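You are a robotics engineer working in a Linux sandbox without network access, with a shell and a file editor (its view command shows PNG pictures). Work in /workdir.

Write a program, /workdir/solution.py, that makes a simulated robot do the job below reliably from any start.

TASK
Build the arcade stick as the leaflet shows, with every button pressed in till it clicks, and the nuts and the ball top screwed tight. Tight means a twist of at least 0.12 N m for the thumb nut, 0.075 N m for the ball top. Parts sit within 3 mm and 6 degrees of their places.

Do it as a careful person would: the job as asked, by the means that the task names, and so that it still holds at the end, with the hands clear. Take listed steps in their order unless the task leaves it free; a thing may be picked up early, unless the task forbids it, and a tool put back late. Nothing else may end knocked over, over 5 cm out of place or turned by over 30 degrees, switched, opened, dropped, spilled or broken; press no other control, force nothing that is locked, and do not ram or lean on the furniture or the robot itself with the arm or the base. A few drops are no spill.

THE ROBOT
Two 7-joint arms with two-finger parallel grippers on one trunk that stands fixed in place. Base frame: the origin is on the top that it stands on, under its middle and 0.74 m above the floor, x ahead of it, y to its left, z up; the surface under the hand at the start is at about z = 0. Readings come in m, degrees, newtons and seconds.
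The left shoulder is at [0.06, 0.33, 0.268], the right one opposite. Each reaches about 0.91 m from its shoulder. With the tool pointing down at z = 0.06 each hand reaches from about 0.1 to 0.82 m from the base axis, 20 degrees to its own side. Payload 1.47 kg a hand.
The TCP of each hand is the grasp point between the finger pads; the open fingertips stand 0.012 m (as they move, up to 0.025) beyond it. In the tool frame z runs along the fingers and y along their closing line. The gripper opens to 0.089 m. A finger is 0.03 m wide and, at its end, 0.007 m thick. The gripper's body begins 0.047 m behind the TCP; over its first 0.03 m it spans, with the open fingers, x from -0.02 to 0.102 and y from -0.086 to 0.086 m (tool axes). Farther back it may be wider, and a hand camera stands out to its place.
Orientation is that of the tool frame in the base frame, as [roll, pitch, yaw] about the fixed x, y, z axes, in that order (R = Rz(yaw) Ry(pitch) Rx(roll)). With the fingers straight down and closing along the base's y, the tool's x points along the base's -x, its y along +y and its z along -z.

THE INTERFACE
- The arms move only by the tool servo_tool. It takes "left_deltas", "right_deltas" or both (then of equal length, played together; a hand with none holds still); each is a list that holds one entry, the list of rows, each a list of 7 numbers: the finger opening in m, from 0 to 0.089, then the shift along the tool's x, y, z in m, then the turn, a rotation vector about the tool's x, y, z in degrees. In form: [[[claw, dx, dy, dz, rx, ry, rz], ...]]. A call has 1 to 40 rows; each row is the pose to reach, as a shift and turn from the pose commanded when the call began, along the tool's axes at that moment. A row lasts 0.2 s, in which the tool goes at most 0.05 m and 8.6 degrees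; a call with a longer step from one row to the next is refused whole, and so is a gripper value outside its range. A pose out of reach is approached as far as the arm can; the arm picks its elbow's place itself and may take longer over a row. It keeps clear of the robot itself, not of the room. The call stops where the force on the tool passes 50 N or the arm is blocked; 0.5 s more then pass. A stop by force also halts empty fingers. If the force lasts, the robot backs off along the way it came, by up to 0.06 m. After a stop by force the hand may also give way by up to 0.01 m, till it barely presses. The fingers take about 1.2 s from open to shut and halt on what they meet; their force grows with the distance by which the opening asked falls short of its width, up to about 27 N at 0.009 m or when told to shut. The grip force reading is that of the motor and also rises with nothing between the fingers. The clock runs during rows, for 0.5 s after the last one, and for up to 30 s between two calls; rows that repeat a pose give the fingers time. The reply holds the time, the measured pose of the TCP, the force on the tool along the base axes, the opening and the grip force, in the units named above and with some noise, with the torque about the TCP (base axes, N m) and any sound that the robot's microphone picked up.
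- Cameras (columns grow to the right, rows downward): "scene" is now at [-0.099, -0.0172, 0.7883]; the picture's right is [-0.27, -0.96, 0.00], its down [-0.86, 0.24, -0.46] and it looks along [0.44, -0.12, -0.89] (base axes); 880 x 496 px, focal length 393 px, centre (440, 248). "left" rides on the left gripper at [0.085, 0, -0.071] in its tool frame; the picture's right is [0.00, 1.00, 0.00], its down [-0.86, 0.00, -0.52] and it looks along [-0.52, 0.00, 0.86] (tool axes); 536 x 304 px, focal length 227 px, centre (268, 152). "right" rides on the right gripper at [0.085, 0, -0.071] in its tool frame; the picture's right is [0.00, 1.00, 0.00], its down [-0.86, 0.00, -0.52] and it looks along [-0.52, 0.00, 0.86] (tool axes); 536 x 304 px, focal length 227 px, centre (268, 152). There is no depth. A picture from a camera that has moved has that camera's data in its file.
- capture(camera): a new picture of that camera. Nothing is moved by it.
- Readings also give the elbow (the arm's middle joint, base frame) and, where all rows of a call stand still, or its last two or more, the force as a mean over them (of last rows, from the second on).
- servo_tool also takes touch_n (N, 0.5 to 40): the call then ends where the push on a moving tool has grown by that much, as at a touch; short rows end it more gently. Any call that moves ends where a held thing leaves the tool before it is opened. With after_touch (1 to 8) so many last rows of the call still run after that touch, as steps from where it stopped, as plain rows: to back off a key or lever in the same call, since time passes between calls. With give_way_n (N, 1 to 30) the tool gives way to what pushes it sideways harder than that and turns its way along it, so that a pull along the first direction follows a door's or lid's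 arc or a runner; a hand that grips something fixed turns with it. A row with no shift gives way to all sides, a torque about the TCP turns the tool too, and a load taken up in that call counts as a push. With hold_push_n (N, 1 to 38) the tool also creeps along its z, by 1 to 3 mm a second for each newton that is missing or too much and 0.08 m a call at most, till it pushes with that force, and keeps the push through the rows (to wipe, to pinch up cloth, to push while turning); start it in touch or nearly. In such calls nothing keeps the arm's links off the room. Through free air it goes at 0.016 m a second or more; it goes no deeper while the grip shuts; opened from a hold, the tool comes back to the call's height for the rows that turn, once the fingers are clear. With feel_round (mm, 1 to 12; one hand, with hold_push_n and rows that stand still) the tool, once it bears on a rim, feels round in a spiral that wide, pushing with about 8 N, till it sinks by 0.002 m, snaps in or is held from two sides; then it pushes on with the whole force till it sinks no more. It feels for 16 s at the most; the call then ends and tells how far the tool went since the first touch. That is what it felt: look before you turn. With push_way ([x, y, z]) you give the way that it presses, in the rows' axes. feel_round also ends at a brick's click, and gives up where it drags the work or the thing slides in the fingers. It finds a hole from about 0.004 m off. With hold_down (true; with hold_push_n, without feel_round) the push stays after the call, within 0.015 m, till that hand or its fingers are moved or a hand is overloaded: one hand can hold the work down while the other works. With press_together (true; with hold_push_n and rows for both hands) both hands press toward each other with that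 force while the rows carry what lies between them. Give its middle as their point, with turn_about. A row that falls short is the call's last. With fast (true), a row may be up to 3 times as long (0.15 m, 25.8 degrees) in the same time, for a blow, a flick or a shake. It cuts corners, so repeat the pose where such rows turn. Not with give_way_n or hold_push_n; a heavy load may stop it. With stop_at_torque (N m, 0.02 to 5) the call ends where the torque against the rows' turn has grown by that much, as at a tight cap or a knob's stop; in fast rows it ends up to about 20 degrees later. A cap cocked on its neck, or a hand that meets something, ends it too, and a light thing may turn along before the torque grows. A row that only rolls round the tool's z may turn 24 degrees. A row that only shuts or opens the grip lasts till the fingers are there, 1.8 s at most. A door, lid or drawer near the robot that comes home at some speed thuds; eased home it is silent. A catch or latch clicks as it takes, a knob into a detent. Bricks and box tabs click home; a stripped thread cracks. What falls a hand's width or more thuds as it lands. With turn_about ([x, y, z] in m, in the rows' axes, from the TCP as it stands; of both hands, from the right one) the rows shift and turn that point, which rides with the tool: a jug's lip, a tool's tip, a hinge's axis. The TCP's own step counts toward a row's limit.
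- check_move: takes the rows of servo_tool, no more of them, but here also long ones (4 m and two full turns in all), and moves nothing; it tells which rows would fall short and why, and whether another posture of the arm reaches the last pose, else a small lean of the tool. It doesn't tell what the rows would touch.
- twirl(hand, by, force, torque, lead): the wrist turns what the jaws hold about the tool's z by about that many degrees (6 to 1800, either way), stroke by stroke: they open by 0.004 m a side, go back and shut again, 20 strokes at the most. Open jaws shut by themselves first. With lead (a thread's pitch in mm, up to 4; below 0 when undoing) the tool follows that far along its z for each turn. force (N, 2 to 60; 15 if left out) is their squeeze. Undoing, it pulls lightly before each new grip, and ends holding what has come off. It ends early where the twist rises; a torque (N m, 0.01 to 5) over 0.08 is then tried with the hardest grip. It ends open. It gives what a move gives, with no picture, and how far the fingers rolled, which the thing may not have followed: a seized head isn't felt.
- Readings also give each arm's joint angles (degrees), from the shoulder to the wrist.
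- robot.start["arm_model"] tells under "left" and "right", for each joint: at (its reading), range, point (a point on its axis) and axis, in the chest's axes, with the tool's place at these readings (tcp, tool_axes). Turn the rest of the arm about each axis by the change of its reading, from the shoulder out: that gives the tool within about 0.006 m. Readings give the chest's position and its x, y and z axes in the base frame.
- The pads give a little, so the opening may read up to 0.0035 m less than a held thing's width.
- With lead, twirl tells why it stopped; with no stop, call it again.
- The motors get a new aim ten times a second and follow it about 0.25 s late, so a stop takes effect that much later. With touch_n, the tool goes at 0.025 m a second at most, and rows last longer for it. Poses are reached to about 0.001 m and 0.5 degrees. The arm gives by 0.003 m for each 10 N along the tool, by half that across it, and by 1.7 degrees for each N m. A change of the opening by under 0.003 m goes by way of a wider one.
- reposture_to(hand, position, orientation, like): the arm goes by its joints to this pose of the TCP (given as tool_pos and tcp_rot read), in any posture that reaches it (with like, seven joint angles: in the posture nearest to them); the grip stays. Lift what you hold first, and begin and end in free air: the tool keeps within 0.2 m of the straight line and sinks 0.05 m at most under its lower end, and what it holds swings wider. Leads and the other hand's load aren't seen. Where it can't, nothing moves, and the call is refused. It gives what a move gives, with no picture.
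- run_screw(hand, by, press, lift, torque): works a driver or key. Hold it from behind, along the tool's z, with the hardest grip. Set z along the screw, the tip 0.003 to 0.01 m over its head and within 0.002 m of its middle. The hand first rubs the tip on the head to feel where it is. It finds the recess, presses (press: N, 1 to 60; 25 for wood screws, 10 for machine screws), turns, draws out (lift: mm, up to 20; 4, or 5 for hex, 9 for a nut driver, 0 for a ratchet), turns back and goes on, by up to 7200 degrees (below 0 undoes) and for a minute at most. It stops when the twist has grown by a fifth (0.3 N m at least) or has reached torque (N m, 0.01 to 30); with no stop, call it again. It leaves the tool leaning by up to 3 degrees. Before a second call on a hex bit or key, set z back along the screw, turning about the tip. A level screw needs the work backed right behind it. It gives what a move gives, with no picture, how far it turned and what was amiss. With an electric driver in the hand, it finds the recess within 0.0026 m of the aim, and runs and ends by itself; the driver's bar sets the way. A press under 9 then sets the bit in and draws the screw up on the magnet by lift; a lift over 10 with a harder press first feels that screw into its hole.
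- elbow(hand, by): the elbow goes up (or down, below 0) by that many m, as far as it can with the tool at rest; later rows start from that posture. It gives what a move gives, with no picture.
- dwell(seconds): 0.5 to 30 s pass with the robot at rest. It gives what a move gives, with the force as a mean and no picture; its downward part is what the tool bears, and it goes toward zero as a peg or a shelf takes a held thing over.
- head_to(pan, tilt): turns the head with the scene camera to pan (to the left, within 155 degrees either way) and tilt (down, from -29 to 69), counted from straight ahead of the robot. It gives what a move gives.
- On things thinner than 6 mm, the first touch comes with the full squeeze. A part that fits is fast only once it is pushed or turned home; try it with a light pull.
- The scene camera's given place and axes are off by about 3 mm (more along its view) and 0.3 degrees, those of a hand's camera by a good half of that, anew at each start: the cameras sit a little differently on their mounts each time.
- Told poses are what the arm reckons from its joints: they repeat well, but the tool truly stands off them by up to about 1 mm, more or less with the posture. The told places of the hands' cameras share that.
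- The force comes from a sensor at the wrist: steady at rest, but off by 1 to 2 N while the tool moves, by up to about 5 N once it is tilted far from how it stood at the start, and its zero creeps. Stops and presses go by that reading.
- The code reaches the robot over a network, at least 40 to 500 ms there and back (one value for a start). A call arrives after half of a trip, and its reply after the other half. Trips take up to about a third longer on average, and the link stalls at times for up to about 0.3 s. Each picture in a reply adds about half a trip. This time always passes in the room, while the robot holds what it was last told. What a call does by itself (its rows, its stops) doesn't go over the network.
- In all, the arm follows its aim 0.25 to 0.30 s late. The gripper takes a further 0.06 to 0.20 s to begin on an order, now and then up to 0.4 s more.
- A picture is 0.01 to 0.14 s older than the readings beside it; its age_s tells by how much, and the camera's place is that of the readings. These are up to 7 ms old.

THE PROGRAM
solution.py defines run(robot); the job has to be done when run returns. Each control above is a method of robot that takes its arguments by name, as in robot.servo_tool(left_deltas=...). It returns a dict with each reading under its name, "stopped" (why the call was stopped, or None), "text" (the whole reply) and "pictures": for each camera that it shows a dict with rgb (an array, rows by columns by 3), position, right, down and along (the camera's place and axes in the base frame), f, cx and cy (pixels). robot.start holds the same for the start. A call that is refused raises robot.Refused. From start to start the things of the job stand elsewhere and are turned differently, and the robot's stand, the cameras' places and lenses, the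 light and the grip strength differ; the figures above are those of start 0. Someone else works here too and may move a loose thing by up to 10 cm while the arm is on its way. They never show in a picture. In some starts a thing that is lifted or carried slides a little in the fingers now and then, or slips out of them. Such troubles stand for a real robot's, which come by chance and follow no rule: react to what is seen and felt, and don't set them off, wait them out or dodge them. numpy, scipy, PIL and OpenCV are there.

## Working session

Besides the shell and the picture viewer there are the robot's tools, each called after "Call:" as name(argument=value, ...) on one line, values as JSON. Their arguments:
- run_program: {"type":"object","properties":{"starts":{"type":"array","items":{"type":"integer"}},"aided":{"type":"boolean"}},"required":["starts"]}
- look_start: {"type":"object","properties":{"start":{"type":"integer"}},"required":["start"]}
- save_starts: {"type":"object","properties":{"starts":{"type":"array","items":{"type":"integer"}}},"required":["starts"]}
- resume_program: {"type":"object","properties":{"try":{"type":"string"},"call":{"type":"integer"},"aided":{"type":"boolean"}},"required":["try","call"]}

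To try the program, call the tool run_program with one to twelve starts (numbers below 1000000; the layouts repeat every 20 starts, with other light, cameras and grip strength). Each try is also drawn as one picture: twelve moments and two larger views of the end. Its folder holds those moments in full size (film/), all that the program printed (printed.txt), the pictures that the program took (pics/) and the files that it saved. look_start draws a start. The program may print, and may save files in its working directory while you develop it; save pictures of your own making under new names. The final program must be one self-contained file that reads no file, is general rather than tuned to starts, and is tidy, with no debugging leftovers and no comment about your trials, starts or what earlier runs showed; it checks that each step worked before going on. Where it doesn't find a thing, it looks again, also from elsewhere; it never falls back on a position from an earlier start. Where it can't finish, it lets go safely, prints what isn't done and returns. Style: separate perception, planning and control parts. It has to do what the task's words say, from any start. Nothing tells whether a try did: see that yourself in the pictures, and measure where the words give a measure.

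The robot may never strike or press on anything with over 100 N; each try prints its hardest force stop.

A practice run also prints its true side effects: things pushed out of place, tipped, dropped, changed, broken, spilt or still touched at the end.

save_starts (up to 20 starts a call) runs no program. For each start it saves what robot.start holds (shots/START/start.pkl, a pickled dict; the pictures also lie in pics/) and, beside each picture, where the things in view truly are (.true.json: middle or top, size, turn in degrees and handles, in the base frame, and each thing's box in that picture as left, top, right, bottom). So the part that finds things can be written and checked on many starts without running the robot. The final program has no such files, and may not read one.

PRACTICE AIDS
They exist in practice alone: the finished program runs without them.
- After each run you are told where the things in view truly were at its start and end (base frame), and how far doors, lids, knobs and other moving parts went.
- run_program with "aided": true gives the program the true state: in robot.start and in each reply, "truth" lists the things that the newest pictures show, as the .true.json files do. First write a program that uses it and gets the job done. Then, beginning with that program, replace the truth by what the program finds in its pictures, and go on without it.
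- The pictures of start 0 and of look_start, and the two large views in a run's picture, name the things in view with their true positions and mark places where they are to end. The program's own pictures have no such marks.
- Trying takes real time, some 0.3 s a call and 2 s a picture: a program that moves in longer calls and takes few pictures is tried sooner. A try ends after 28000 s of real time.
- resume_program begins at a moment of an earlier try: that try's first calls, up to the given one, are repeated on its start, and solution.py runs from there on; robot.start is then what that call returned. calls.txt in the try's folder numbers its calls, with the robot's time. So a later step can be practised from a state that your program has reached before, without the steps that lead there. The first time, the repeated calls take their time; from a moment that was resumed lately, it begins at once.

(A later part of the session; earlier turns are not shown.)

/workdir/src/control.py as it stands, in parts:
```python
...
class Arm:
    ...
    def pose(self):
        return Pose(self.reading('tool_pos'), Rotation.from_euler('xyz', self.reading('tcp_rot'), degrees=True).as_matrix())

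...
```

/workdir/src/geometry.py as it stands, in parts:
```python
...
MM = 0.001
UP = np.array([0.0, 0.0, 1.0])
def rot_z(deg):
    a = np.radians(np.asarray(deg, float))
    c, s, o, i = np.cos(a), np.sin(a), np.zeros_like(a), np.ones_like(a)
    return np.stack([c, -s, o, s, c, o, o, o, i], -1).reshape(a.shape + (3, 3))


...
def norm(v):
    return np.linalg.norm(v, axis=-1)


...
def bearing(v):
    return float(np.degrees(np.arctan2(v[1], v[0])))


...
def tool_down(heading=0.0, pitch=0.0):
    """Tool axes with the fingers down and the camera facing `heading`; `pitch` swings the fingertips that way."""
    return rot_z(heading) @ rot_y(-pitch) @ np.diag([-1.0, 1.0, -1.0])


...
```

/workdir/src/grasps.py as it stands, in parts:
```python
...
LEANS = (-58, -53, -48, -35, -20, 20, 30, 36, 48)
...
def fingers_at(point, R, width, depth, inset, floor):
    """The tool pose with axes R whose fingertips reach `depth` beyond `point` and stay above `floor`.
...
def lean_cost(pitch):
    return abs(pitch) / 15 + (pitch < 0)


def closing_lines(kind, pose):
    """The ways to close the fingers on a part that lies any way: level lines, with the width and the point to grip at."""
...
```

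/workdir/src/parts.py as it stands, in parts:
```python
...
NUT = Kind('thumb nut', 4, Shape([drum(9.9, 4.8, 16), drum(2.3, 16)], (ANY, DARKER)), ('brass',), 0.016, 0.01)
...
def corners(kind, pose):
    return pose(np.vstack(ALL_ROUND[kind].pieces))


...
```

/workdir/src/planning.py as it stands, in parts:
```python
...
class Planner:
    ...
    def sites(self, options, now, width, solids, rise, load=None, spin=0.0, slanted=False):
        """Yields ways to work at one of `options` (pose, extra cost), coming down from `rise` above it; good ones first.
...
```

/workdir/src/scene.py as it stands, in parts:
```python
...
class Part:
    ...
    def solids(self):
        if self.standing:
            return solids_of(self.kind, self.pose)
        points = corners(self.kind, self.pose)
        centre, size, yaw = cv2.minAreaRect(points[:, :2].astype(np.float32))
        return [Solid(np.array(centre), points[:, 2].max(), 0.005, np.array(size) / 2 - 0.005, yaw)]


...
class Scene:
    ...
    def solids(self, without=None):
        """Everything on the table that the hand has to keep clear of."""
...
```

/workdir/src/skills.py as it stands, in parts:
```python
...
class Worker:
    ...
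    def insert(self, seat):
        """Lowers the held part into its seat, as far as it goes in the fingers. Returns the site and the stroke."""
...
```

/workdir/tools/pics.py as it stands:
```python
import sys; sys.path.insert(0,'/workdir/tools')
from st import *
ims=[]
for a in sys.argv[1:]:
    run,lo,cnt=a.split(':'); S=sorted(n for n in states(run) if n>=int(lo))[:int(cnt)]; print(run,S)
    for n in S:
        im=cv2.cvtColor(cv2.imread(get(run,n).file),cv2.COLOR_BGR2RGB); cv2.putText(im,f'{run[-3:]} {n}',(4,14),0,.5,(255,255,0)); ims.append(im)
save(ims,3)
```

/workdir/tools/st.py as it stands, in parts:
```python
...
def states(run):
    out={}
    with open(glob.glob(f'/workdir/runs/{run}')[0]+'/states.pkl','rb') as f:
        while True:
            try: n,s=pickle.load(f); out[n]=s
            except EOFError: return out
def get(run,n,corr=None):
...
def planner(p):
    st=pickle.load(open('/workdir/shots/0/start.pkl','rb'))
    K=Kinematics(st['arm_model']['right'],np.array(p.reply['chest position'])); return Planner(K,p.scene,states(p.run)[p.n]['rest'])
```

```bash
cd /workdir; sed -n 530,900p runs/040_start121/log.txt | grep -v "^     #\|  picture" | cut -c1-175 | head -90
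```

```text
STEP white button [-8 50] 786 1390.3
 approach white button [ 224.12 -344.99    0.  ] leaning 20 4.9 0.0268 0.014
   seen [ 224.   -344.87    0.  ] 0.0 0.89 TRUE [104, -424, 14] yaw 124.0 tilt 0 z [0.0, 0.029]
   grip 0.0267 [-0.04 -0.61  0.21]
DROPPED white button travel [ 264.08 -368.62  138.24] 11
TROUBLE the white button slipped out of the fingers 803
SEEK white button [ 265.36 -368.36] 804
   strays white button [(305, -229, 84, 172, 0.41, 0.93)]
   identify white button [ 302.97 -242.44   57.42] axis [ 0.77 -0.05  0.64] 50.1 0.26 1.0
   strays white button [(240, -191, 57, 46, 0.63, 0.6), (328, -236, 52, 6, 0.39, 1.0), (191, -120, 9, 44, 0.63, 0.73), (191, -120, 9, 44, 0.63, 0.73)]
   identify white button [ 234.34 -193.55   59.5 ] axis [-0.72  0.18  0.67] 47.6 0.19 0.38
   identify white button [ 306.44 -250.97   64.35] axis [0.39 0.92 0.02] 88.9 0.22 0.96
   strays white button [(104, -423, 1, 5, 0.71, 1.0), (104, -424, 0, 0, 0.66, 1.0), (296, -244, 79, 131, 0.41, 1.0), (201, -131, 61, 86, 0.45, 1.0)]
   identify white button [ 103.82 -424.73   -0.55] axis [-0.02 -0.    1.  ] 0.9 0.66 1.0
    TRUE [104, -424, 14] yaw 124.0 tilt 0 z [0.0, 0.029]
 approach white button [ 103.82 -424.73    0.  ] leaning 30 6.8 0.0268 0.014
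   fallen seen [ 0.45 -0.16  0.  ] 0.66 1.0
   seen [ 104.27 -424.89    0.  ] 0.0 2.0 TRUE [104, -424, 14] yaw 124.0 tilt 0 z [0.0, 0.029]
   grip 0.0267 [ 0.12 -0.    0.83]
   set down [ 304.45 -434.84    0.2 ] 0 30 fall 0.2
SEEK white button [ 304.45 -434.84] 866
   strays white button [(304, -435, 0, 4, 0.62, 1.0), (303, -434, 0, 0, 0.52, 1.0), (229, -222, 57, 45, 0.57, 0.54), (236, -188, 58, 50, 0.61, 0.6)]
   identify white button [ 304.17 -435.19    0.59] axis [-0.05  0.04  1.  ] 4.0 0.61 1.0
    TRUE [304, -434, 14] yaw 154.0 tilt 0 z [0.0, 0.029]
 approach white button [ 304.17 -435.19    0.  ]  0 0.4 0.0268 0.014
   fallen seen [-0.45  0.9   0.  ] 0.56 1.0
   seen [ 303.72 -434.29    0.  ] 0.0 2.0 TRUE [304, -434, 14] yaw 154.0 tilt 0 z [0.0, 0.029]
   grip 0.0267 [-0.12  0.69 -0.06]
 hover white button 2.3 0.0
      held0 [-0.75 -0.63  0.  ] 0.65 slid [-0.34  0.17 -1.14] 0.68
   held [ 0.92  0.33 -0.  ] [ 312.44 -173.02  130.1 ] -30.4 lean 0.1 0.65 0.81 TRUE [313, -172, 144] yaw 123.0 tilt 0 z [0.13, 0.159]
   case [ 263.6 -180.1] -90.75 0.88 0.47
   left -1.0 [0.24 0.03] TRUE [314, -171, 57] yaw 123.0 tilt 0 z [0.043, 0.072]
   press 7 1 1.1
   case [ 264.15 -180.02] -90.81 0.85 0.43
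   sits white button [-0.12  0.33] 0.55 1.0 colour 0.47
STEP white button [25 50] 902 1603.3
 approach white button [413.75 -36.58   0.  ]  0 1.3 0.0268 0.014
   seen [414.2  -36.22   0.  ] 0.0 0.92 TRUE [414, -35, 14] yaw -7.0 tilt 0 z [0.0, 0.029]
   grip 0.0267 [0.7  0.02 0.24]
 hover white button 2.6 0.0
      held0 [-0.17 -0.05  0.  ] 0.71 slid [-0.17 -0.08  0.05] 0.72
   held [ 0.09  0.15 -0.  ] [ 313.97 -206.21  130.  ] -15.7 lean 0.1 0.71 0.83 TRUE [314, -171, 45] yaw 122.0 tilt 0 z [0.03, 0.059]
   case [ 263.71 -179.51] -90.73 0.92 0.5
   left -1.2 [-0.32  0.14] TRUE [314, -171, 45] yaw 122.0 tilt 0 z [0.03, 0.059]
   press 7 1 1.2
   case [ 264.03 -179.59] -90.71 0.85 0.49
   sits white button [-0.6   0.15] 0.51 1.0 colour 0.53
STEP white button [58 50] 925 1634.4
   strays white button [(370, 370, 12, 88, 0.48, 0.97), (300, 250, 26, 127, 0.47, 1.0), (370, 364, 12, 88, 0.45, 1.0), (222, 324, 8, 48, 0.4, 1.0)]
   identify white button [305.8  406.88  24.21] axis [ 0.71  0.03 -0.71] 135.1 0.36 0.72
   identify white button [269.04 230.03  11.78] axis [ 0.05 -0.85  0.53] 58.1 0.34 1.0
   strays white button [(340, -140, 64, 87, 0.52, 0.65), (246, -104, 13, 87, 0.44, 0.7), (266, -121, 64, 89, 0.45, 0.67), (245, -104, 12, 88, 0.45, 0.64)]
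   identify white button [ 331.62 -121.89   59.91] axis [0.28 0.68 0.67] 47.6 0.2 0.96
   identify white button [ 242.01 -105.13   77.42] axis [ 0.59  0.41 -0.69] 133.8 0.28 0.88
   strays white button [(235, -159, 57, 42, 0.51, 0.91), (185, -74, 8, 42, 0.49, 1.0), (184, -75, 8, 41, 0.49, 1.0), (238, -156, 59, 42, 0.48, 0.98)]
   identify white button [ 235.12 -175.73   60.79] axis [-0.79 -0.02  0.61] 52.4 0.17 0.44
   identify white button [ 207.36 -100.24   23.07] axis [-0.79 -0.06 -0.62] 128.1 0.24 0.88
   strays white button [(342, -195, 13, 85, 0.51, 0.9), (321, -229, 62, 85, 0.41, 0.83), (172, -201, 63, 88, 0.39, 0.7), (199, -193, 13, 88, 0.4, 0.65)]
   identify white button [ 325.7  -216.81   74.64] axis [ 0.02 -0.05 -1.  ] 177.0 0.17 0.7
   identify white button [ 326.97 -279.47   77.82] axis [ 0.02  0.   -1.  ] 179.1 0.18 0.53
   strays white button [(223, -140, 65, 94, 0.58, 0.79), (259, -106, 14, 91, 0.41, 1.0), (247, -127, 77, 133, 0.43, 0.82), (275, -107, 12, 88, 0.44, 0.59)]
   identify white button [ 177.63 -112.69   83.75] axis [ 1.   -0.02 -0.07] 93.8 0.26 0.96
   identify white button [ 228.22 -121.77   62.19] axis [-0.98 -0.17  0.09] 84.8 0.25 0.92
   strays white button [(243, 328, 6, 47, 0.44, 1.0), (305, 341, 28, 136, 0.39, 1.0), (327, 251, 26, 129, 0.38, 1.0), (99, 342, 5, 46, 0.35, 1.0)]
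   identify white button [237.98 348.42  35.39] axis [-0.    1.   -0.01] 90.8 0.26 1.0
   identify white button [286.22 373.05  11.64] axis [ 0.   -1.    0.04] 88.0 0.3 1.0
   strays white button [(304, -267, 0, 5, 0.52, 0.83), (304, -268, -1, 5, 0.51, 0.83), (270, 181, 13, 88, 0.44, 1.0), (316, 237, 7, 44, 0.42, 1.0)]
   identify white button [ 328.98 -280.44   75.92] axis [-0.04  0.   -1.  ] 177.9 0.21 0.54
   identify white button [269.97 234.61  11.05] axis [ 0.02 -1.    0.03] 88.1 0.29 1.0
TROUBLE a step makes no headway 1086
```

```bash
cd /workdir; cat > /tmp/a.py <<'E'
import sys; sys.path.insert(0,'/workdir/tools')
from st import *
S=states('040_start121')
prev=None
for n,s in S.items():
    if n<795: continue
    t=s.get('truth') or []
    w=[((np.array(a['centre'])*1000).round().astype(int).tolist(),a.get('tilt')) for a in t if 'white' in a['name']]
    if w!=prev: print(n,w)
    prev=w
E
python3 /tmp/a.py | cut -c1-170 | head -30; python3 tools/pics.py 040_start121:800:6
```

```text
808 [([104, -424, 14], 0)]
811 [([414, -35, 14], 0)]
814 [([104, -424, 14], 0)]
829 [([414, -35, 14], 0)]
835 [([104, -424, 14], 0)]
841 [([104, -424, 14], 0), ([414, -35, 14], 0)]
847 [([104, -424, 14], 0), ([414, -35, 14], 0), ([271, -306, 13], 84)]
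850 [([104, -424, 14], 0), ([414, -35, 14], 0)]
855 [([104, -424, 14], 0)]
862 [([304, -434, 109], 0)]
870 [([304, -434, 14], 0)]
873 [([304, -434, 14], 0), ([414, -35, 14], 0)]
879 [([304, -434, 14], 0), ([414, -35, 14], 0), ([271, -306, 13], 84)]
883 [([304, -434, 14], 0), ([414, -35, 14], 0)]
890 [([313, -172, 144], 0), ([414, -35, 14], 0)]
901 [([314, -171, 45], 0), ([414, -35, 14], 0)]
906 [([414, -35, 14], 0)]
913 [([314, -171, 45], 0)]
928 [([314, -171, 45], 0), ([313, -204, 45], 0)]
932 [([313, -204, 45], 0)]
951 [([314, -171, 45], 0)]
970 [([314, -171, 45], 0), ([313, -204, 45], 0)]
974 [([314, -171, 45], 0)]
987 [([314, -171, 45], 0), ([313, -204, 45], 0)]
993 [([313, -204, 45], 0)]
997 [([314, -171, 45], 0)]
1004 [([314, -171, 45], 0), ([313, -204, 45], 0)]
1007 [([314, -171, 45], 0)]
1043 [([314, -171, 45], 0), ([313, -204, 45], 0)]
1047 [([313, -204, 45], 0)]
040_start121 [808, 811, 814, 817, 820, 823]
```

View /workdir/view/m.png

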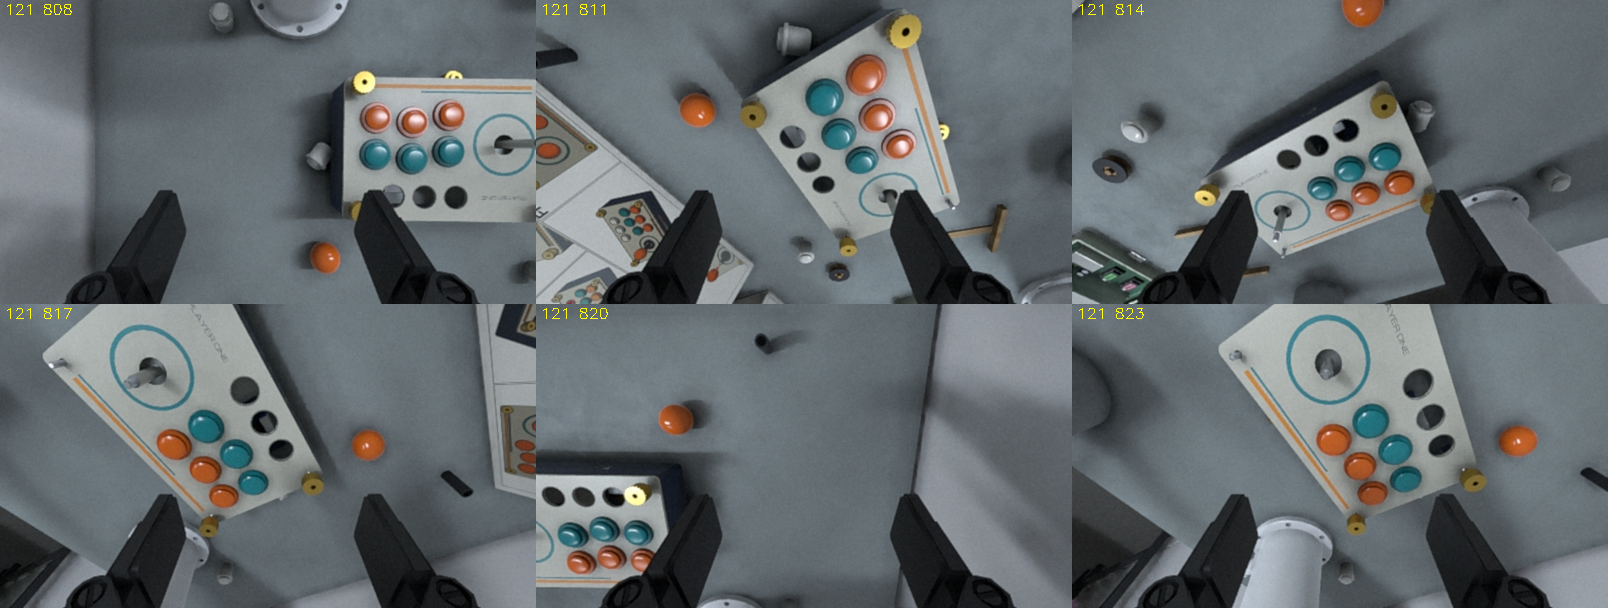

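```bash
cd /workdir; cat src/finders.py
```

```text
from vision import *
# ============================================================================
# Perception: finding the room and the parts
# ============================================================================

CELL = 0.0025
TABLE_X = np.arange(-0.07, 0.74, CELL)
TABLE_Y = np.arange(-1.05, 0.50, CELL)


def table_grid(z):
    return np.dstack([*np.meshgrid(TABLE_X, TABLE_Y, indexing='ij'), np.full((len(TABLE_X), len(TABLE_Y)), z)])


def from_above(pictures, z, value):
    """The mean of `value(picture, pixels, points)` over the pictures that see each cell of the level z, and their count."""
    points = table_grid(z)
    total, count = np.zeros((2, *points.shape[:2]), np.float32)
    for picture in pictures:
        pixels = picture.project(points)
        seen = picture.at(picture.clear, pixels)
        total[seen] += value(picture, pixels[seen], points[seen])
        count += seen
    return total / np.maximum(count, 1), count


def colour_from_above(pictures, z, colours):
    return from_above(pictures, z, lambda picture, pixels, _: picture.at(picture.coloured(colours), pixels))[0]


def lines_from_above(pictures, direction):
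    """How much each cell of the table looks like an edge that runs along `direction`."""
    def agreement(picture, pixels, points):
        tx, ty = unit(picture.project(points + MM * np.array(direction)) - pixels).T
        return np.sum(picture.at(picture.edges, pixels) * np.c_[ty * ty - tx * tx, -2 * tx * ty], 1)
    return from_above(pictures, 0.0, agreement)


def find_wall(pictures, left_of_it):
    """The y of the line where the table meets the wall on the right, or None."""
    agreement, count = lines_from_above(pictures, (1, 0, 0))
    length = (count > 0).sum(0) * CELL
    score = agreement.sum(0) * CELL / np.maximum(length, 0.3) * (TABLE_Y < left_of_it)
    if score.max() < 0.4:
        return None
    nearest = TABLE_Y[score > max(0.4, 0.75 * score.max())].max()
    around = (TABLE_Y > nearest - 0.015) & (TABLE_Y < nearest + CELL) & (score > 0.3)
    return float(np.average(TABLE_Y[around], weights=score[around]))


def find_leaflets(pictures, beyond):
    """The long edges across the back of the table at x > `beyond`, as (y from, y to, x)."""
    agreement, _ = lines_from_above(pictures, (0, 1, 0))
    edge = cv2.blur(cv2.dilate(agreement, np.ones((3, 1))), (9, 1)) > 0.45
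    edge = cv2.morphologyEx((edge & (TABLE_X > beyond)[:, None]).astype(np.uint8), cv2.MORPH_CLOSE, np.ones((1, 5)))
    edge = cv2.morphologyEx(edge, cv2.MORPH_OPEN, np.ones((1, int(0.17 / CELL) | 1)))
    leaflets = []
    for left, top, width, *_ in sorted(cv2.connectedComponentsWithStats(edge)[2][1:].tolist(), key=lambda box: box[1]):
        low, high, foot = TABLE_Y[left] - 0.008, TABLE_Y[left + width - 1] + 0.008, TABLE_X[top] + CELL
        if not any(a < (low + high) / 2 < b for a, b, _ in leaflets):
            leaflets.append((low, high, foot))
    return leaflets


def stencil(size, inside):
    """A filter that averages over the cells within `size` of its middle where `inside(points)` holds."""
    ticks = np.arange(-int(size / CELL), int(size / CELL) + 1) * CELL
    weights = inside(np.dstack(np.meshgrid(ticks, ticks, indexing='ij'))).astype(np.float32)
    return weights / weights.sum()


def peaks(score, least, apart, most):
    """Table positions of the strongest local maxima."""
    score, found, cells = score.copy(), [], int(apart / CELL)
    while len(found) < most and score.max() > least:
        i, j = np.unravel_index(score.argmax(), score.shape)
        found.append(np.array([TABLE_X[i], TABLE_Y[j], 0.0]))
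        cv2.circle(score, (int(j), int(i)), cells, 0, -1)
    return found


def find_case(pictures):
    """The open case, by its navy rim."""
    navy = colour_from_above(pictures, CASE.height, CASE.colours)
    guesses = []
    for yaw in range(-150, -29, 10):
        def band(low, high):
            edge = Solid(np.zeros(2), 0, 0, CASE.half, yaw)
            return stencil(0.17, lambda xy: (edge.plan_distance(xy) > low) & (edge.plan_distance(xy) < high))
        score = cv2.filter2D(navy, -1, band(-0.01, 0) - 0.5 * band(-1, -0.035) - 0.7 * band(0.015, 0.03))
        guesses += [(score.max(), upright(p, yaw)) for p in peaks(score, 0.25, 0.1, 1)]
    if not guesses:
        return None
    pose = search(pictures, CASE.shape, max(guesses, key=lambda guess: guess[0])[1], 0.012, 0.0015, np.arange(-7, 7.1, 1))
    fit = refine(pictures, CASE.shape, pose, SLIDE_AND_TURN)
    return fit if fit.quality > 0.35 else None


def colour_filter(kind):
    """A filter that answers to the patch of colour that a part makes from above; of the panel, that is the printed ring."""
    if kind is PANEL:
        return sum(weight * stencil(0.046, lambda xy: np.abs(norm(xy) - radius) < 0.003)
                   for radius, weight in ((0.021, -0.6), (0.031, 1), (0.041, -0.6)))
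    size = kind.radius or kind.half[1]
    surround = stencil(3 * size, lambda xy: (norm(xy) > 2 * size) & (norm(xy) < 3 * size))
    return stencil(3 * size, lambda xy: norm(xy) < size) - (0.3 if kind is LEVER else 0.7) * surround


def find_panel(pictures, z=STAND_HEIGHT[PANEL], least=0.35):
    """The panel, at the height z or on the table, by its printed ring and its holes."""
    teal = colour_from_above(pictures, z + PANEL.height, PANEL.colours)
    to_ring = Pose(np.r_[LEVER_AT * MM, 0])
    about_ring = PANEL.shape.placed(to_ring.inverse())
    fits = []
    for centre in peaks(cv2.filter2D(teal, -1, colour_filter(PANEL)), 0.12, 0.05, 3):
        near = sorted(pictures, key=lambda picture: norm(picture.eye - centre) - picture.sees(centre))[:2]
        pose = search(near, about_ring, upright(centre + z * UP), 0.004, 0.002, np.arange(0, 360, 3.0))
        pose = search(near, about_ring, pose, 0.003, 0.001, np.arange(-3, 3.1, 1))
        fits.append(refine(pictures, PANEL.shape, pose @ to_ring.inverse(), SLIDE_AND_TURN))
        if fits[-1].quality > 0.5:
            break
    if z < CASE.height:
        fits += [refine(pictures, PANEL.shape, fit.pose.raised(-z), SLIDE_AND_TURN, (8, 5, 2.5, 1.5)) for fit in fits]
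    return max((fit for fit in fits if fit.quality > least and fit.seen > 0.1), key=lambda fit: fit.quality, default=None)


LEAST_COLOUR = {LEVER: 0.05, BOARD: 0.17, NUT: 0.3, WHITE: 0.3, WASHER: 0.4}
SEARCH_SPAN = {LEVER: 0.044, SLEEVE: 0.017}
USUAL_QUALITY = {LEVER: 0.8, BOARD: 0.8, NUT: 0.85, SLEEVE: 0.8, WASHER: 0.8, BALL: 0.9}


def merit(kind, fit):
    """A fit's quality in relation to what a true part of this kind reaches."""
    return fit.quality / USUAL_QUALITY.get(kind, 0.68)


def match_part(picture, kind, pose, span):
    """The best fit of an upright part of this kind near `pose`, at any turn."""
    step = 1.3 * picture.pixel_size(pose.p)
    if kind.symmetry:
        pose = search([picture], kind.shape, pose, span, max(1.7 * step, 0.002), np.arange(0, kind.symmetry, 7.5), count=60)
        pose = search([picture], kind.shape, pose, 0.004, step, (-5, -2.5, 0, 2.5, 5))
        return refine([picture], kind.shape, pose, SLIDE_AND_TURN)
    return refine([picture], kind.shape, search([picture], kind.shape, pose, span, step), SLIDE)


def find_parts(picture, kinds, likely):
    """The upright parts (kind, fit) that the picture shows, the surest first; `likely(points)` weighs the places."""
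    found = []
    for kind in kinds:
        foot = STAND_HEIGHT.get(kind, 0.0)
        level = foot + 0.7 * kind.height
        size = kind.radius or kind.half[1]
        colour = colour_from_above([picture], level, kind.colours)
        colour[colour > 0] *= likely(table_grid(level)[colour > 0])
        least = LEAST_COLOUR.get(kind, 0.45)
        for centre in peaks(cv2.filter2D(colour, -1, colour_filter(kind)), 0.6 * least, 1.6 * size, kind.count + 5):
            fit = match_part(picture, kind, upright(centre + foot * UP), SEARCH_SPAN.get(kind, 0.6 * size + 0.003))
            if merit(kind, fit) > 0.68 and fit.seen > 0.6 and colour_share(picture, kind.shape, fit.pose, kind.colours) > least:
                found.append((kind, fit))
    distinct = []
    for kind, fit in sorted(found, key=lambda entry: -merit(*entry)):
        if not any(overlap(kind, fit.pose, other, known.pose) for other, known in distinct):
            distinct.append((kind, fit))
    return distinct


def sight_held(picture, kind, expected):
    """Fits a part that is held at about `expected` and may have slid down or swung in the fingers."""
    flat = SLIDE_AND_TURN if kind.symmetry else SLIDE
    starts = [search([picture], kind.shape, expected.raised(-slid * MM), 0.004, 0.0006) for slid in (0, 4, 8)]
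    fit = refine([picture], kind.shape, starts[0], flat, count=300)
    slid = max((refine([picture], kind.shape, start, flat + (2,), count=300) for start in starts), key=lambda fit: fit.quality)
    log('      held0', (fit.pose.p - expected.p) / MM, round(fit.quality, 2), 'slid', (slid.pose.p - expected.p) / MM, round(slid.quality, 2))  # DEV
    if norm(fit.pose.p - expected.p) > 0.002 or fit.quality < 0.8 * slid.quality:
        fit = slid
    swung = refine([picture], kind.shape, fit.pose, flat + (2, 3, 4), count=300)
    return swung if kind is not BALL and swung.pose.tilt > 5 and swung.quality > fit.quality else fit


def overlap(kind, pose, other, other_pose):
    """Whether two parts could not both stand where they are said to."""
    return norm(pose.p[:2] - other_pose.p[:2]) < sum(k.radius or k.half[1] for k in (kind, other)) - 0.006


# ============================================================================
# Perception: parts that have fallen and may lie any way
# ============================================================================

PATCH_MIDDLE = {PANEL: (*LEVER_AT, 3), LEVER: (0, 0, 20), BOARD: (0, 0, 1), BALL: (0, 0, 14.85)}
STANCE_TILTS = {PANEL: (0, 9, 18), SLEEVE: (0, 45, 90), WASHER: (0, 20, 45), BALL: (0,)}


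def patch_of(kind):
    """The middle of the part's patch of colour, in the part's frame."""
    return np.array(PATCH_MIDDLE.get(kind, (0, 0, kind.height / 2 / MM))) * MM


def least_colour(kind):
    return 0.02 if kind is PANEL else 0.6 * LEAST_COLOUR.get(kind, 0.45)


def stances(kind, tilt):
    """Orientations with this tilt, spaced finely enough to start a fit from."""
    step, spin = (6, 45) if kind is PANEL else (15, 90)
    if tilt % 180 == 0:
        return [rot_z(heading) @ rot_y(tilt) for heading in range(0, kind.symmetry or 1, step)]
    return [rot_z(heading) @ rot_y(tilt) @ rot_z(turn) for heading in range(0, 360, step) for turn in range(0, kind.symmetry or 1, spin)]


def patch_middle(pictures, kind, near, stiffness):
    """The point where the pictures show the middle of a patch in the colours of this kind; `stiffness` holds it at `near`."""
    radius = min(np.hypot(kind.reach, kind.height / 2), 0.04) + 0.005
    for grown in (1.7, 1.3, 1, 1):
        across, eyes = [np.diag(stiffness)], [near]
        for picture in pictures:
            rays = unit(picture.rays(np.argwhere(picture.coloured(kind.colours))[:, ::-1]))
            rays = rays[norm(np.cross(rays, near - picture.eye)) < grown * radius]
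            if len(rays):
                ray = unit(rays.mean(0))
                across.append(np.eye(3) - np.outer(ray, ray))
                eyes.append(picture.eye)
        near = np.linalg.solve(np.sum(across, 0), np.einsum('kij,kj->i', across, eyes))
    return near


def fit_fallen(pictures, kind, near, floor):
    """The best fit, in any stance, of a part whose patch of colour lies at about `near`, on the `floor` or on something higher."""
    to_middle = Pose(patch_of(kind))
    shape, soft = ALL_ROUND[kind].placed(to_middle.inverse()), [picture.softened() for picture in pictures]
    span = {PANEL: 0.003, LEVER: 0.026, WHITE: 0.026, SLEEVE: 0.018, WASHER: 0.018}.get(kind, 0.01)
    on_floor, aloft = (patch_middle(pictures, kind, near, (0.01, 0.01, hold)) for hold in (100, 0.02))

    def start(R):
        resting = Pose((*on_floor[:2], floor - (np.vstack(shape.pieces) @ R[2]).min()), R)
        shifts = [disc_of_shifts(span, 0.002)]
        shifts += [disc_of_shifts(0.004, 0.002) + place - resting.p for place in aloft + np.outer((-0.004, 0, 0.004), UP) if place[2] > resting.p[2]]
        return best_shift(soft, shape, resting, np.vstack(shifts), 60)

    def worth(fit):
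        rest = fit.pose(np.vstack(shape.pieces))[:, 2].min() - floor
        return fit.quality * min(fit.seen + 0.3, 1) * np.interp(rest, (-0.005, -0.002, 0.002, 0.004), (0.5, 1, 1, 0.88))

    starts = [pose for tilt in STANCE_TILTS.get(kind, (0, 45, 87, 135, 180))
              for _, pose in sorted(map(start, stances(kind, tilt)), key=lambda entry: -entry[0])[:5]]
    for picture in pictures * (len(pictures) > 1):
        pose = fit_fallen([picture], kind, near, floor).pose @ to_middle
        along_the_ray = np.outer(np.arange(-0.006, 0.036, 0.0015), unit(picture.eye - pose.p))
        starts.append(best_shift(soft, shape, pose, along_the_ray, 60)[1])
    fits = [refine(pictures, shape, pose, ANY_WAY, (3, 2, 1.5, 1.5)) for pose in starts]
    fit = max(fits, key=worth)
    if kind is BALL:
        fit.pose.R = ball_stance(pictures, fit.pose.p)
    return Fit(fit.pose @ to_middle.inverse(), worth(fit), fit.seen)


def ball_stance(pictures, centre):
    """The ball's axes, from the dark spot that its threaded hole makes; upright if no picture shows that."""
    axes = rot_z(np.arange(0, 360, 4))[:, None] @ rot_y(np.arange(40, 181, 4))
    axes = axes.reshape(-1, 3, 3)
    spots = centre + np.vstack([(0, 0, -0.01485), drum(5.5, -14.85)[::8]]) @ np.swapaxes(axes, 1, 2)
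    darkness = np.zeros(len(axes))
    for picture in pictures:
        red = picture.at(picture.rgb[..., 0], picture.project(spots))
        facing = np.sum(unit(spots[:, 0] - picture.eye) * axes[..., 2], 1) > 0.3
        darkness += facing * picture.sees(spots).all(1) * np.maximum(1 - red[:, 0] / red[:, 1:].min(1), 0)
    return axes[darkness.argmax()] if darkness.max() > 0.2 else np.eye(3)
```

```bash
cd /workdir; sed -n 1,135p src/vision.py
```

```text
from parts import *
# ============================================================================
# Perception: pictures and shape matching
# ============================================================================

def finger_pieces(width):
    """Convex pieces (tool frame) that cover the fingers and their links."""
    half, tip = width / 2 / MM, fingertip(width) / MM
    pieces = [block((-16.5, 16.5), (half, half + 7.5), (tip + 0.5, tip - 12)),
              block((-16.5, 16.5), (half, half + 13), (tip - 10, tip - 40)),
              block((-15, 15), (half, half + 19), (tip - 33, tip - 46)),
              np.vstack([block((-12, 12), (half, half + 22), (tip - 43,)), block((-14, 14), (8, 52 + 0.6 * half), (-62,))])]
    return pieces + [piece * (1, -1, 1) for piece in pieces]


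class Picture:
    """A picture with its camera's geometry, a mask of what the robot hides, and colour and edge maps."""

    HUES = {'orange': (10, 29, 0.55), 'brass': (35, 56, 0.42), 'teal': (170, 198, 0.42), 'blue': (210, 234, 0.36),
            'pale teal': (165, 205, 0.1), 'navy': (205, 245, 0.22), 'red': (-15, 9, 0.4)}
    EDGE_NOISE = 0.022

    def __init__(self, shot, correction, robot_spheres, fingers=()):
        self.told = Pose(shot['position'], np.column_stack([shot['right'], shot['down'], shot['along']]))
        self.lens = (float(shot['f']), shot['cx'] - 0.5, shot['cy'] - 0.5)
        self.correct(correction)
        rgb = np.asarray(shot['rgb'], np.float32)
        self.size = np.array(rgb.shape[1::-1])
        self.clear = self._clear_of(robot_spheres, fingers)

        grey = self.clear & (np.ptp(rgb, axis=2) < 0.25 * rgb.max(2)) & (rgb.max(2) > 35) & (rgb.max(2) < 240)
        neutral = np.median(rgb[grey], 0) if grey.sum() > 500 else np.full(3, 110, np.float32)
        self.rgb = cv2.GaussianBlur(rgb * (110 / neutral), (0, 0), 0.7)
        gx, gy = (cv2.Sobel(np.log(self.rgb + 14), cv2.CV_32F, *order) / 8 for order in ((1, 0), (0, 1)))
        self.gradient = np.stack([gx, gy], 2) * self.clear[..., None, None]
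        xx, xy, yy = (gx * gx).mean(2), (gx * gy).mean(2), (gy * gy).mean(2)
        self.edges = np.dstack([xx - yy, 2 * xy]) / (xx + yy + self.EDGE_NOISE ** 2)[..., None]
        self.edges[~self.clear] = 0
        self.colours = self._colour_masks()

    def correct(self, correction):
        """Sets the camera's geometry: the told one, shifted (mm), turned (degrees) and zoomed (percent)."""
        self.correction = np.array(correction, float)
        camera = self.told @ Pose(self.correction[:3] * MM, rot_vec(self.correction[3:6]))
        f, cx, cy = self.lens
        self.eye, self.f = camera.p, f * (1 + self.correction[6] / 100)
        self.matrix = np.array([[self.f, 0, cx], [0, self.f, cy], [0, 0, 1]]) @ camera.R.T

    def without(self, pieces):
        """The same picture with the convex `pieces` masked out as well."""
        hidden = np.zeros(self.clear.shape, np.uint8)
        for piece in pieces:
            if ((piece - self.eye) @ self.matrix[2]).min() > 0.01:
                cv2.fillConvexPoly(hidden, cv2.convexHull(self.project(piece).round().astype(np.int32)), 1)
        masked = copy.copy(self)
        masked.clear = self.clear & (cv2.dilate(hidden, np.ones((5, 5), np.uint8)) == 0)
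        return masked

    def softened(self):
        """The same picture with its edges spread, so that a rough guess already meets them."""
        soft = copy.copy(self)
        soft.edges = cv2.GaussianBlur(self.edges, (0, 0), 1.3)
        return soft

    def _clear_of(self, spheres, fingers):
        rays = unit(self.rays(np.dstack(np.meshgrid(*(np.arange(2, n, 4) for n in self.size)))))
        centres = spheres[:, :3] - self.eye
        ahead = rays.astype(np.float32) @ centres.T.astype(np.float32)
        hit = (ahead > np.sqrt(np.maximum(norm(centres) ** 2 - spheres[:, 3] ** 2, 0))).any(-1)
        hidden = cv2.resize(hit.astype(np.uint8), tuple(self.size), interpolation=cv2.INTER_NEAREST)
        for piece in fingers:
            cv2.fillConvexPoly(hidden, cv2.convexHull(self.project(piece).round().astype(np.int32)), 1)
        hidden[[0, -1]] = hidden[:, [0, -1]] = 1
        return cv2.dilate(hidden, np.ones((3, 3), np.uint8)) == 0

    def _colour_masks(self):
        hue, saturation, value = cv2.split(cv2.cvtColor(self.rgb, cv2.COLOR_RGB2HSV))
        masks = {name: ((hue - low) % 360 < high - low) & (saturation > least) & (value > 22)
                 for name, (low, high, least) in self.HUES.items()}
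        plain = np.where(self.clear & (saturation < 0.25), value, 110)[::4, ::4]
        around = cv2.medianBlur(np.clip(plain, 0, 255).astype(np.uint8), 25).astype(np.float32)
        relative = value / np.maximum(cv2.resize(around, tuple(self.size)), 40)
        masks['white'] = (relative > 1.27) & (saturation < 0.2)
        masks['dark'] = (relative < 0.6) & (saturation < 0.3)
        masks['dim'] = (relative < 0.84) & (saturation < 0.3)
        return {name: mask & self.clear for name, mask in masks.items()}

    def coloured(self, colours):
        return np.any([self.colours[name] for name in colours], 0) & self.clear

    def project(self, points):
        h = (points - self.eye) @ self.matrix.T
        return h[..., :2] / np.maximum(h[..., 2:], 0.01)

    def rays(self, pixels):
        pixels = np.asarray(pixels, float)
        return np.concatenate([pixels, np.ones_like(pixels[..., :1])], -1) @ np.linalg.inv(self.matrix).T

    def pixel_size(self, point):
        return float(max((point - self.eye) @ self.matrix[2], 0.01) / self.f)

    def at(self, image, pixels):
        """Values of `image` at the nearest pixels; beyond the border, those of the border."""
        u, v = np.moveaxis(np.clip(pixels + 0.5, 0, self.size - 1).astype(int), -1, 0)
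        return image[v, u]

    def sees(self, points):
        return self.at(self.clear, self.project(points))


@dataclass
class Outline:
    """Points on a shape's visible edges (part frame), with their normals in the picture and their pieces' contrast."""
    points: np.ndarray
    normals: np.ndarray
    contrast: np.ndarray

    def agreement(self, picture, pixels):
        """How well the picture's edges at `pixels` run along the outline, from -1 to 1."""
        nx, ny = self.normals.T
        aligned = np.sum(picture.at(picture.edges, pixels) * np.c_[nx * nx - ny * ny, 2 * nx * ny], -1)
        if not self.contrast.any():
            return aligned
        gx, gy = np.einsum('...nak,nk->a...n', picture.at(picture.gradient, pixels), self.contrast)
        outward, along = gx * nx + gy * ny, gx * ny - gy * nx
        signed = (outward * np.abs(outward) - along ** 2) / (gx * gx + gy * gy + picture.EDGE_NOISE ** 2)
        return np.where(self.contrast.any(1), signed, aligned)


class Hull:
    """A convex piece's silhouette in a picture."""

    def __init__(self, picture, piece, pose):
        pixels = picture.project(pose(piece))
        order = cv2.convexHull(pixels.astype(np.float32), returnPoints=False)[:, 0]
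```

```bash
cd /workdir; cat src/parts.py | sed -n 1,160p; grep -n "class Room" -A28 src/geometry.py; grep -n "class Solid" -A28 src/geometry.py
```

```text
from robot_model import *
# ============================================================================
# The kit. A part's frame has its origin in the middle of its underside;
# for the case, the panel and the board, x runs to the leaflet's right and y to its back.
# ============================================================================

def drum(radius, low, high=None, at=(0, 0)):
    """Corners of an upright cylinder, or of a flat disc, given in mm."""
    a = np.linspace(0, 2 * np.pi, 48, endpoint=False)
    rim = np.c_[np.cos(a), np.sin(a)] * radius + at
    return np.vstack([np.c_[rim, np.full(len(a), z)] for z in {low, low if high is None else high}]) * MM


def block(xs, ys, zs):
    """Corners of a box, or of a flat rectangle, given in mm."""
    return np.array(list(itertools.product(xs, ys, zs)), float) * MM


def dome(radius, centre_z):
    heights = radius * np.sin(np.radians(np.arange(-84, 90, 7)))
    return np.vstack([drum(np.sqrt(radius ** 2 - h ** 2), centre_z + h) for h in heights if centre_z + h >= 0])


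def slab(half_x, half_y, corner, low, high=None):
    """Corners of a box, or of a flat rectangle, with rounded upright edges, given in mm."""
    return np.vstack([drum(corner, low, high, (sx * (half_x - corner), sy * (half_y - corner)))[::4]
                      for sx in (1, -1) for sy in (1, -1)])


ANY = np.zeros(3)
DARKER = np.full(3, 1 / 3)
BLUER = np.array([0.7, 0.0, -0.7])


@dataclass
class Shape:
    """Convex `pieces` from the bottom up, and `sunk` ones that show only through the last of them.

    `contrast` tells for the first pieces how they differ in colour from what surrounds them.
    """
    pieces: list
    contrast: tuple = ()
    sunk: tuple = ()

    def placed(self, pose):
        return Shape([pose(piece) for piece in self.pieces], self.contrast, tuple(pose(piece) for piece in self.sunk))


def button_shape(flange, contrast=()):
    body = np.vstack([drum(flange - 3.8, 0), drum(flange - 2.1, 2.7, 21)])
    return Shape([drum(flange - 0.2, 21.3, 22.9), body, drum(flange - 0.8, 24.1), drum(flange - 3.9, 27.3)], contrast)


def button_all_round(flange):
    rim = np.vstack([drum(flange - 0.2, 21.3, 22.9), drum(flange - 0.8, 24.1)])
    return Shape([drum(flange - 3.8, 0), np.vstack([drum(flange - 3.8, 0), drum(flange - 2.1, 2.7, 21)]), rim, drum(flange - 3.9, 24.1, 27.3)])


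@dataclass(eq=False)
class Kind:
    """A kind of part: how many there are, its look and its size. A `symmetry` of 0 means that it is round."""
    name: str
    count: int
    shape: Shape
    colours: tuple
    height: float
    radius: float = 0.0
    half: tuple = (0.0, 0.0)
    symmetry: float = 0.0

    @property
    def reach(self):
        return self.radius + float(norm(np.array(self.half)))


STUDS = np.array([(-98, 63), (98, 63), (98, -63), (-98, -63)])
LEVER_AT = np.array([-58, -6])
BOARD_AT = np.array([40, 30])
TEAL_HOLES = np.array([(2, 2), (40, 10), (78, 6)])
ORANGE_HOLES = np.array([(2, -36), (40, -28), (78, -32)])
WHITE_HOLES = np.array([(-8, 50), (25, 50), (58, 50)])

PANEL_PRINT = [slab(110, 75, 6, 3), block((-86, 86), (-68, -64), (3,)), drum(33, 3, at=LEVER_AT), drum(29.5, 3, at=LEVER_AT)]
PANEL_CONTRAST = (-DARKER, -BLUER, BLUER, -BLUER)
PANEL_HOLES = [drum(radius, 3, at=at) for radius, holes in
               ((11.2, [LEVER_AT]), (15.45, TEAL_HOLES), (15.45, ORANGE_HOLES), (12.4, WHITE_HOLES)) for at in holes]

CASE_WALLS = np.vstack([slab(106.5, 71.5, 6, 0), slab(109, 74, 6, 4, 44), slab(109.5, 74.5, 6, 48)])

CASE = Kind('case', 1, Shape([CASE_WALLS, slab(101.7, 66.7, 12, 48)], (BLUER, -BLUER, -BLUER), (slab(102.8, 67.8, 12, 8.2),)),
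            ('navy',), 0.048, half=(0.11, 0.075), symmetry=360)
PANEL = Kind('panel', 1, Shape(PANEL_PRINT + PANEL_HOLES, PANEL_CONTRAST), ('pale teal',), 0.003, half=(0.11, 0.075), symmetry=360)
LEVER = Kind('lever unit', 1, Shape([block((-24.9, 24.9), (-24.9, 24.9), (0, 16.5)), block((-25.6, 25.6), (-25.6, 25.6), (32, 33.7)),
                                     drum(4.25, 34, 73), drum(2.7, 73, 82.5)], (DARKER,)),
             ('dark', 'white', 'red'), 0.034, half=(0.026, 0.026), symmetry=90)
BOARD = Kind('encoder board', 1, Shape([block((-33, 33), (-19.9, 19.9), (0, 1.3)), block((-5.8, 5.8), (-5.8, 5.8), (2.9,)),
                                        drum(2.3, 1.3, at=(-26.1, 0)), drum(2.3, 1.3, at=(26.1, 0)),
                                        block((-12, 12), (10.7, 20), (10.5,)), block((-26, 26), (-20.1, -12.8), (1.6, 11.2))]),
             ('blue',), 0.011, half=(0.033, 0.02), symmetry=360)
NUT = Kind('thumb nut', 4, Shape([drum(9.9, 4.8, 16), drum(2.3, 16)], (ANY, DARKER)), ('brass',), 0.016, 0.01)
TEAL = Kind('teal button', 3, button_shape(16.3), ('teal',), 0.029, 0.0165)
ORANGE = Kind('orange button', 3, button_shape(16.3), ('orange',), 0.029, 0.0165)
WHITE = Kind('white button', 3, button_shape(13.6, (-DARKER,)), ('white',), 0.029, 0.0135)
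SLEEVE = Kind('shaft sleeve', 1, Shape([drum(6.4, 0, 37.5)], (DARKER,)), ('dark',), 0.038, 0.007)
WASHER = Kind('dust washer', 1, Shape([drum(19, 0, 1.9), drum(7, 1.9)]), ('dim',), 0.003, 0.019)
BALL = Kind('ball top', 1, Shape([dome(17.25, 14.85)]), ('orange',), 0.032, 0.0175)
BUTTONS = (TEAL, ORANGE, WHITE)
VIVID = (NUT, TEAL, ORANGE, BALL)
LOOSE_KINDS = [LEVER, BOARD, NUT, TEAL, ORANGE, WHITE, SLEEVE, WASHER, BALL]
STAND_HEIGHT = {PANEL: 0.012, WASHER: 0.010}

SLEEVED_SHAFT = Shape([drum(6.4, 56, 79.5), drum(4.25, 81), drum(2.7, 81, 90.5)], (DARKER,))

ALL_ROUND = {kind: Shape(kind.shape.pieces) for kind in (PANEL, LEVER, BOARD, WASHER)} | {
    NUT: Shape([drum(2.3, 0), drum(6.7, 0, 4.8), *NUT.shape.pieces]), SLEEVE: Shape([drum(6.4, 0, 37.5)]),
    TEAL: button_all_round(16.3), ORANGE: button_all_round(16.3), WHITE: button_all_round(13.6), BALL: Shape(BALL.shape.pieces)}


def corners(kind, pose):
    return pose(np.vstack(ALL_ROUND[kind].pieces))


@dataclass
class Solid:
    """An upright prism on the table: a rectangle (`half`) grown by `radius`, up to height `top`."""
    centre: np.ndarray
    top: float
    radius: float = 0.0
    half: tuple = (0.0, 0.0)
    yaw: float = 0.0

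    def plan_distance(self, points):
        local = np.abs((points[..., :2] - self.centre[:2]) @ rot_z(self.yaw)[:2, :2]) - self.half
        return norm(np.maximum(local, 0)) + np.minimum(local.max(-1), 0) - self.radius

    def distance(self, points):
        side, above = self.plan_distance(points), points[..., 2] - self.top
        return np.hypot(np.maximum(side, 0), np.maximum(above, 0)) + np.minimum(np.maximum(side, above), 0)


@dataclass
class Room:
    """The fixed surroundings: the wall on the right, and the leaflets (y from, y to, x of the foot) that lean at the back."""
    wall_y: float
    leaflets: list

    LEAFLET_NORMAL = np.array([-0.81, 0.0, 0.587])
    LEAFLET_HEIGHT = 0.27
    LEAFLET_DEPTH = 0.19

    def distance(self, points):
        x, y, z = np.moveaxis(points, -1, 0)
        gap = np.minimum(y - self.wall_y, min(foot for *_, foot in self.leaflets) + self.LEAFLET_DEPTH - x)
        for low, high, foot in self.leaflets:
            front = np.maximum((points - (foot, 0, 0)) @ self.LEAFLET_NORMAL, z - self.LEAFLET_HEIGHT)
            beside = np.maximum(low - y, y - high)
            gap = np.minimum(gap, np.hypot(np.maximum(front, 0), np.maximum(beside, 0)) + np.minimum(np.maximum(front, beside), 0))
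        return gap
```

```bash
cd /workdir; cat tools/reach.py | head -50; cat > /tmp/b.py <<'E'
import sys; sys.path.insert(0,'/workdir/tools')
from st import *
import grasps as G
for run,call in (('040_start121',214),('040_start122',238),('040_start125',208)):
    S=states(run); n=min(k for k in S if k>call+3); p=get(run,n); P=planner(p); sc=p.scene
    part=[x for x in sc.loose if x.kind is NUT and x.fallen][0]
    print(run,n,part.pose.p/MM,part.pose.R[:,2],'room',sc.room.wall_y,sc.room.leaflets)
    print('  near',[(x.kind.name,(x.pose.p[:2]/MM).round()) for x in sc.loose if x is not part and norm(x.pose.p-part.pose.p)<.08])
    for name,lines in (('own',[l for ls,_,_ in closing_lines(NUT,part.pose) for l in ls]),('any',rot_z(np.arange(0,180,15))[:,0])):
      for asides in ((0,),(0.007,-0.007),(0.011,-0.011)):
        for play in (0.014,0.007):
            point=part.pose((0,0,0.0105)); floor=corners(NUT,part.pose)[:,2].min()+.0015; width=0.0195 if name=='own' else 0.024
            opts=[(fingers_at(point+a*np.cross(UP,l),tool_down(bearing(l)+s,pi),width,.005,.004,floor),lean_cost(pi)) for l in lines for s in (90,-90) for pi in (0,*LEANS) for a in asides]
            t=time.time(); site=next(P.sites(opts,None,width+play,sc.solids(part),.095,slanted=True),None)
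            print('  ',name,asides,play,len(opts),site and (round(site.cost,1),round(180-site.work.tilt)),round(time.time()-t,1))
E
python3 /tmp/b.py
```

```text
import sys; sys.path.insert(0,'/workdir/tools')
from lay import *
def best(P,options,q0,width,solids,rise,load=None,spin=0,slanted=False):
    for site in itertools.islice(P.sites(options,q0,width,solids,rise,load,spin,slanted),8):
        if P.route(q0,site.q,width,P.scene.solids(),load) is not None: return site
def show(a): return f"{a and round(a.cost,1)}{'f' if a and a.q[5]<15 else ''}{'b' if a and abs(a.q[1])>62 else ''}"
def setup(l):
    run=RUNS[l]; p=get(run,after_survey(run)); P=planner(p); sc=p.scene; sc.room.wall_y=round(sc.case.p[1],2)-0.414
    q0=next(P.sites([(Pose(sc.case.p+(0.04,0.03,.17),tool_down(h)),0) for h in (150,180,210)],None,.04,[],0)).q
    return p,P,sc,q0
def layout(l,limit=8.0):
    p,P,sc,q0=setup(l); out=[]
    for kind,spot in STEPS:
        own=[x for x in sc.candidates(kind) if x.kind is kind]; seat=seat_at(kind,spot)
        if own:
            part=own[0]; r=[]
            for m in manners(part,3):
                r.append(best(P,m.options,q0,m.width+m.play,sc.solids(part),.095,slanted=not m.direct))
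                if r[-1] and r[-1].cost<limit: break
            else: out.append(f"{kind.name[:6]}{(part.pose.p[:2]*1000).round().astype(int).tolist()} "+'/'.join(map(show,r)))
            sc.take(part)
        sc.mounted.append((kind,seat))
    print(l,'; '.join(out),flush=True)
if __name__=='__main__':
    for l in eval(sys.argv[1]):
        if l in RUNS: layout(l)
040_start121 221 [ 176.11 -141.9    15.74] [ 0.01 -0.   -1.  ] room -0.5964648587319411 [(np.float64(-0.4705000000000126), np.float64(-0.029500000000021627), np.float64(0.5125000000000004)), (np.float64(0.036999999999976614), np.float64(0.36299999999997), np.float64(0.5350000000000004))]
  near []
   own (0,) 0.014 240 None 1.6
   own (0,) 0.007 240 None 1.5
   own (0.007, -0.007) 0.014 480 (4.7, 0) 3.3
   own (0.007, -0.007) 0.007 480 (4.6, 0) 3.0
   own (0.011, -0.011) 0.014 480 (4.4, 0) 3.0
   own (0.011, -0.011) 0.007 480 (4.4, 0) 3.0
   any (0,) 0.014 240 None 1.5
   any (0,) 0.007 240 None 1.5
   any (0.007, -0.007) 0.014 480 (4.7, 0) 3.1
   any (0.007, -0.007) 0.007 480 (4.6, 0) 3.1
   any (0.011, -0.011) 0.014 480 (4.4, 0) 3.0
   any (0.011, -0.011) 0.007 480 (4.4, 0) 3.1
040_start122 245 [ 538.19 -589.34    9.21] [-0.38 -0.93  0.  ] room -0.7940578720210987 [(np.float64(-0.16800000000001902), np.float64(0.23299999999997278), np.float64(0.5350000000000004)), (np.float64(-0.6080000000000096), np.float64(-0.16450000000001874), np.float64(0.5375000000000005))]
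  near [('ball top', array([ 506., -612.]))]
   own (0,) 0.014 40 None 0.2
   own (0,) 0.007 40 None 0.2
   own (0.007, -0.007) 0.014 80 None 0.4
   own (0.007, -0.007) 0.007 80 None 0.4
   own (0.011, -0.011) 0.014 80 None 0.4
   own (0.011, -0.011) 0.007 80 None 0.4
   any (0,) 0.014 240 (7.4, 0) 1.1
   any (0,) 0.007 240 None 1.1
   any (0.007, -0.007) 0.014 480 (6.4, 0) 2.3
   any (0.007, -0.007) 0.007 480 None 2.3
   any (0.011, -0.011) 0.014 480 None 2.4
   any (0.011, -0.011) 0.007 480 None 2.3
040_start125 215 [ 440.36 -396.52    5.28] [0.46 0.71 0.53] room -0.6944444587290499 [(np.float64(-0.5355000000000112), np.float64(-0.09200000000002029), np.float64(0.5350000000000004)), (np.float64(-0.06300000000002126), np.float64(0.26299999999997214), np.float64(0.5375000000000005))]
  near [('shaft sleeve', array([ 430., -375.]))]
   own (0,) 0.014 20 None 0.2
   own (0,) 0.007 20 None 0.2
   own (0.007, -0.007) 0.014 40 None 0.4
   own (0.007, -0.007) 0.007 40 None 0.3
   own (0.011, -0.011) 0.014 40 None 0.4
   own (0.011, -0.011) 0.007 40 None 0.4
   any (0,) 0.014 240 (0.1, 0) 2.2
   any (0,) 0.007 240 (0.1, 0) 2.2
   any (0.007, -0.007) 0.014 480 (0.0, 0) 4.5
   any (0.007, -0.007) 0.007 480 (0.1, 0) 4.6
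   any (0.011, -0.011) 0.014 480 (0.0, 0) 4.7
   any (0.011, -0.011) 0.007 480 (0.2, 0) 4.6
```

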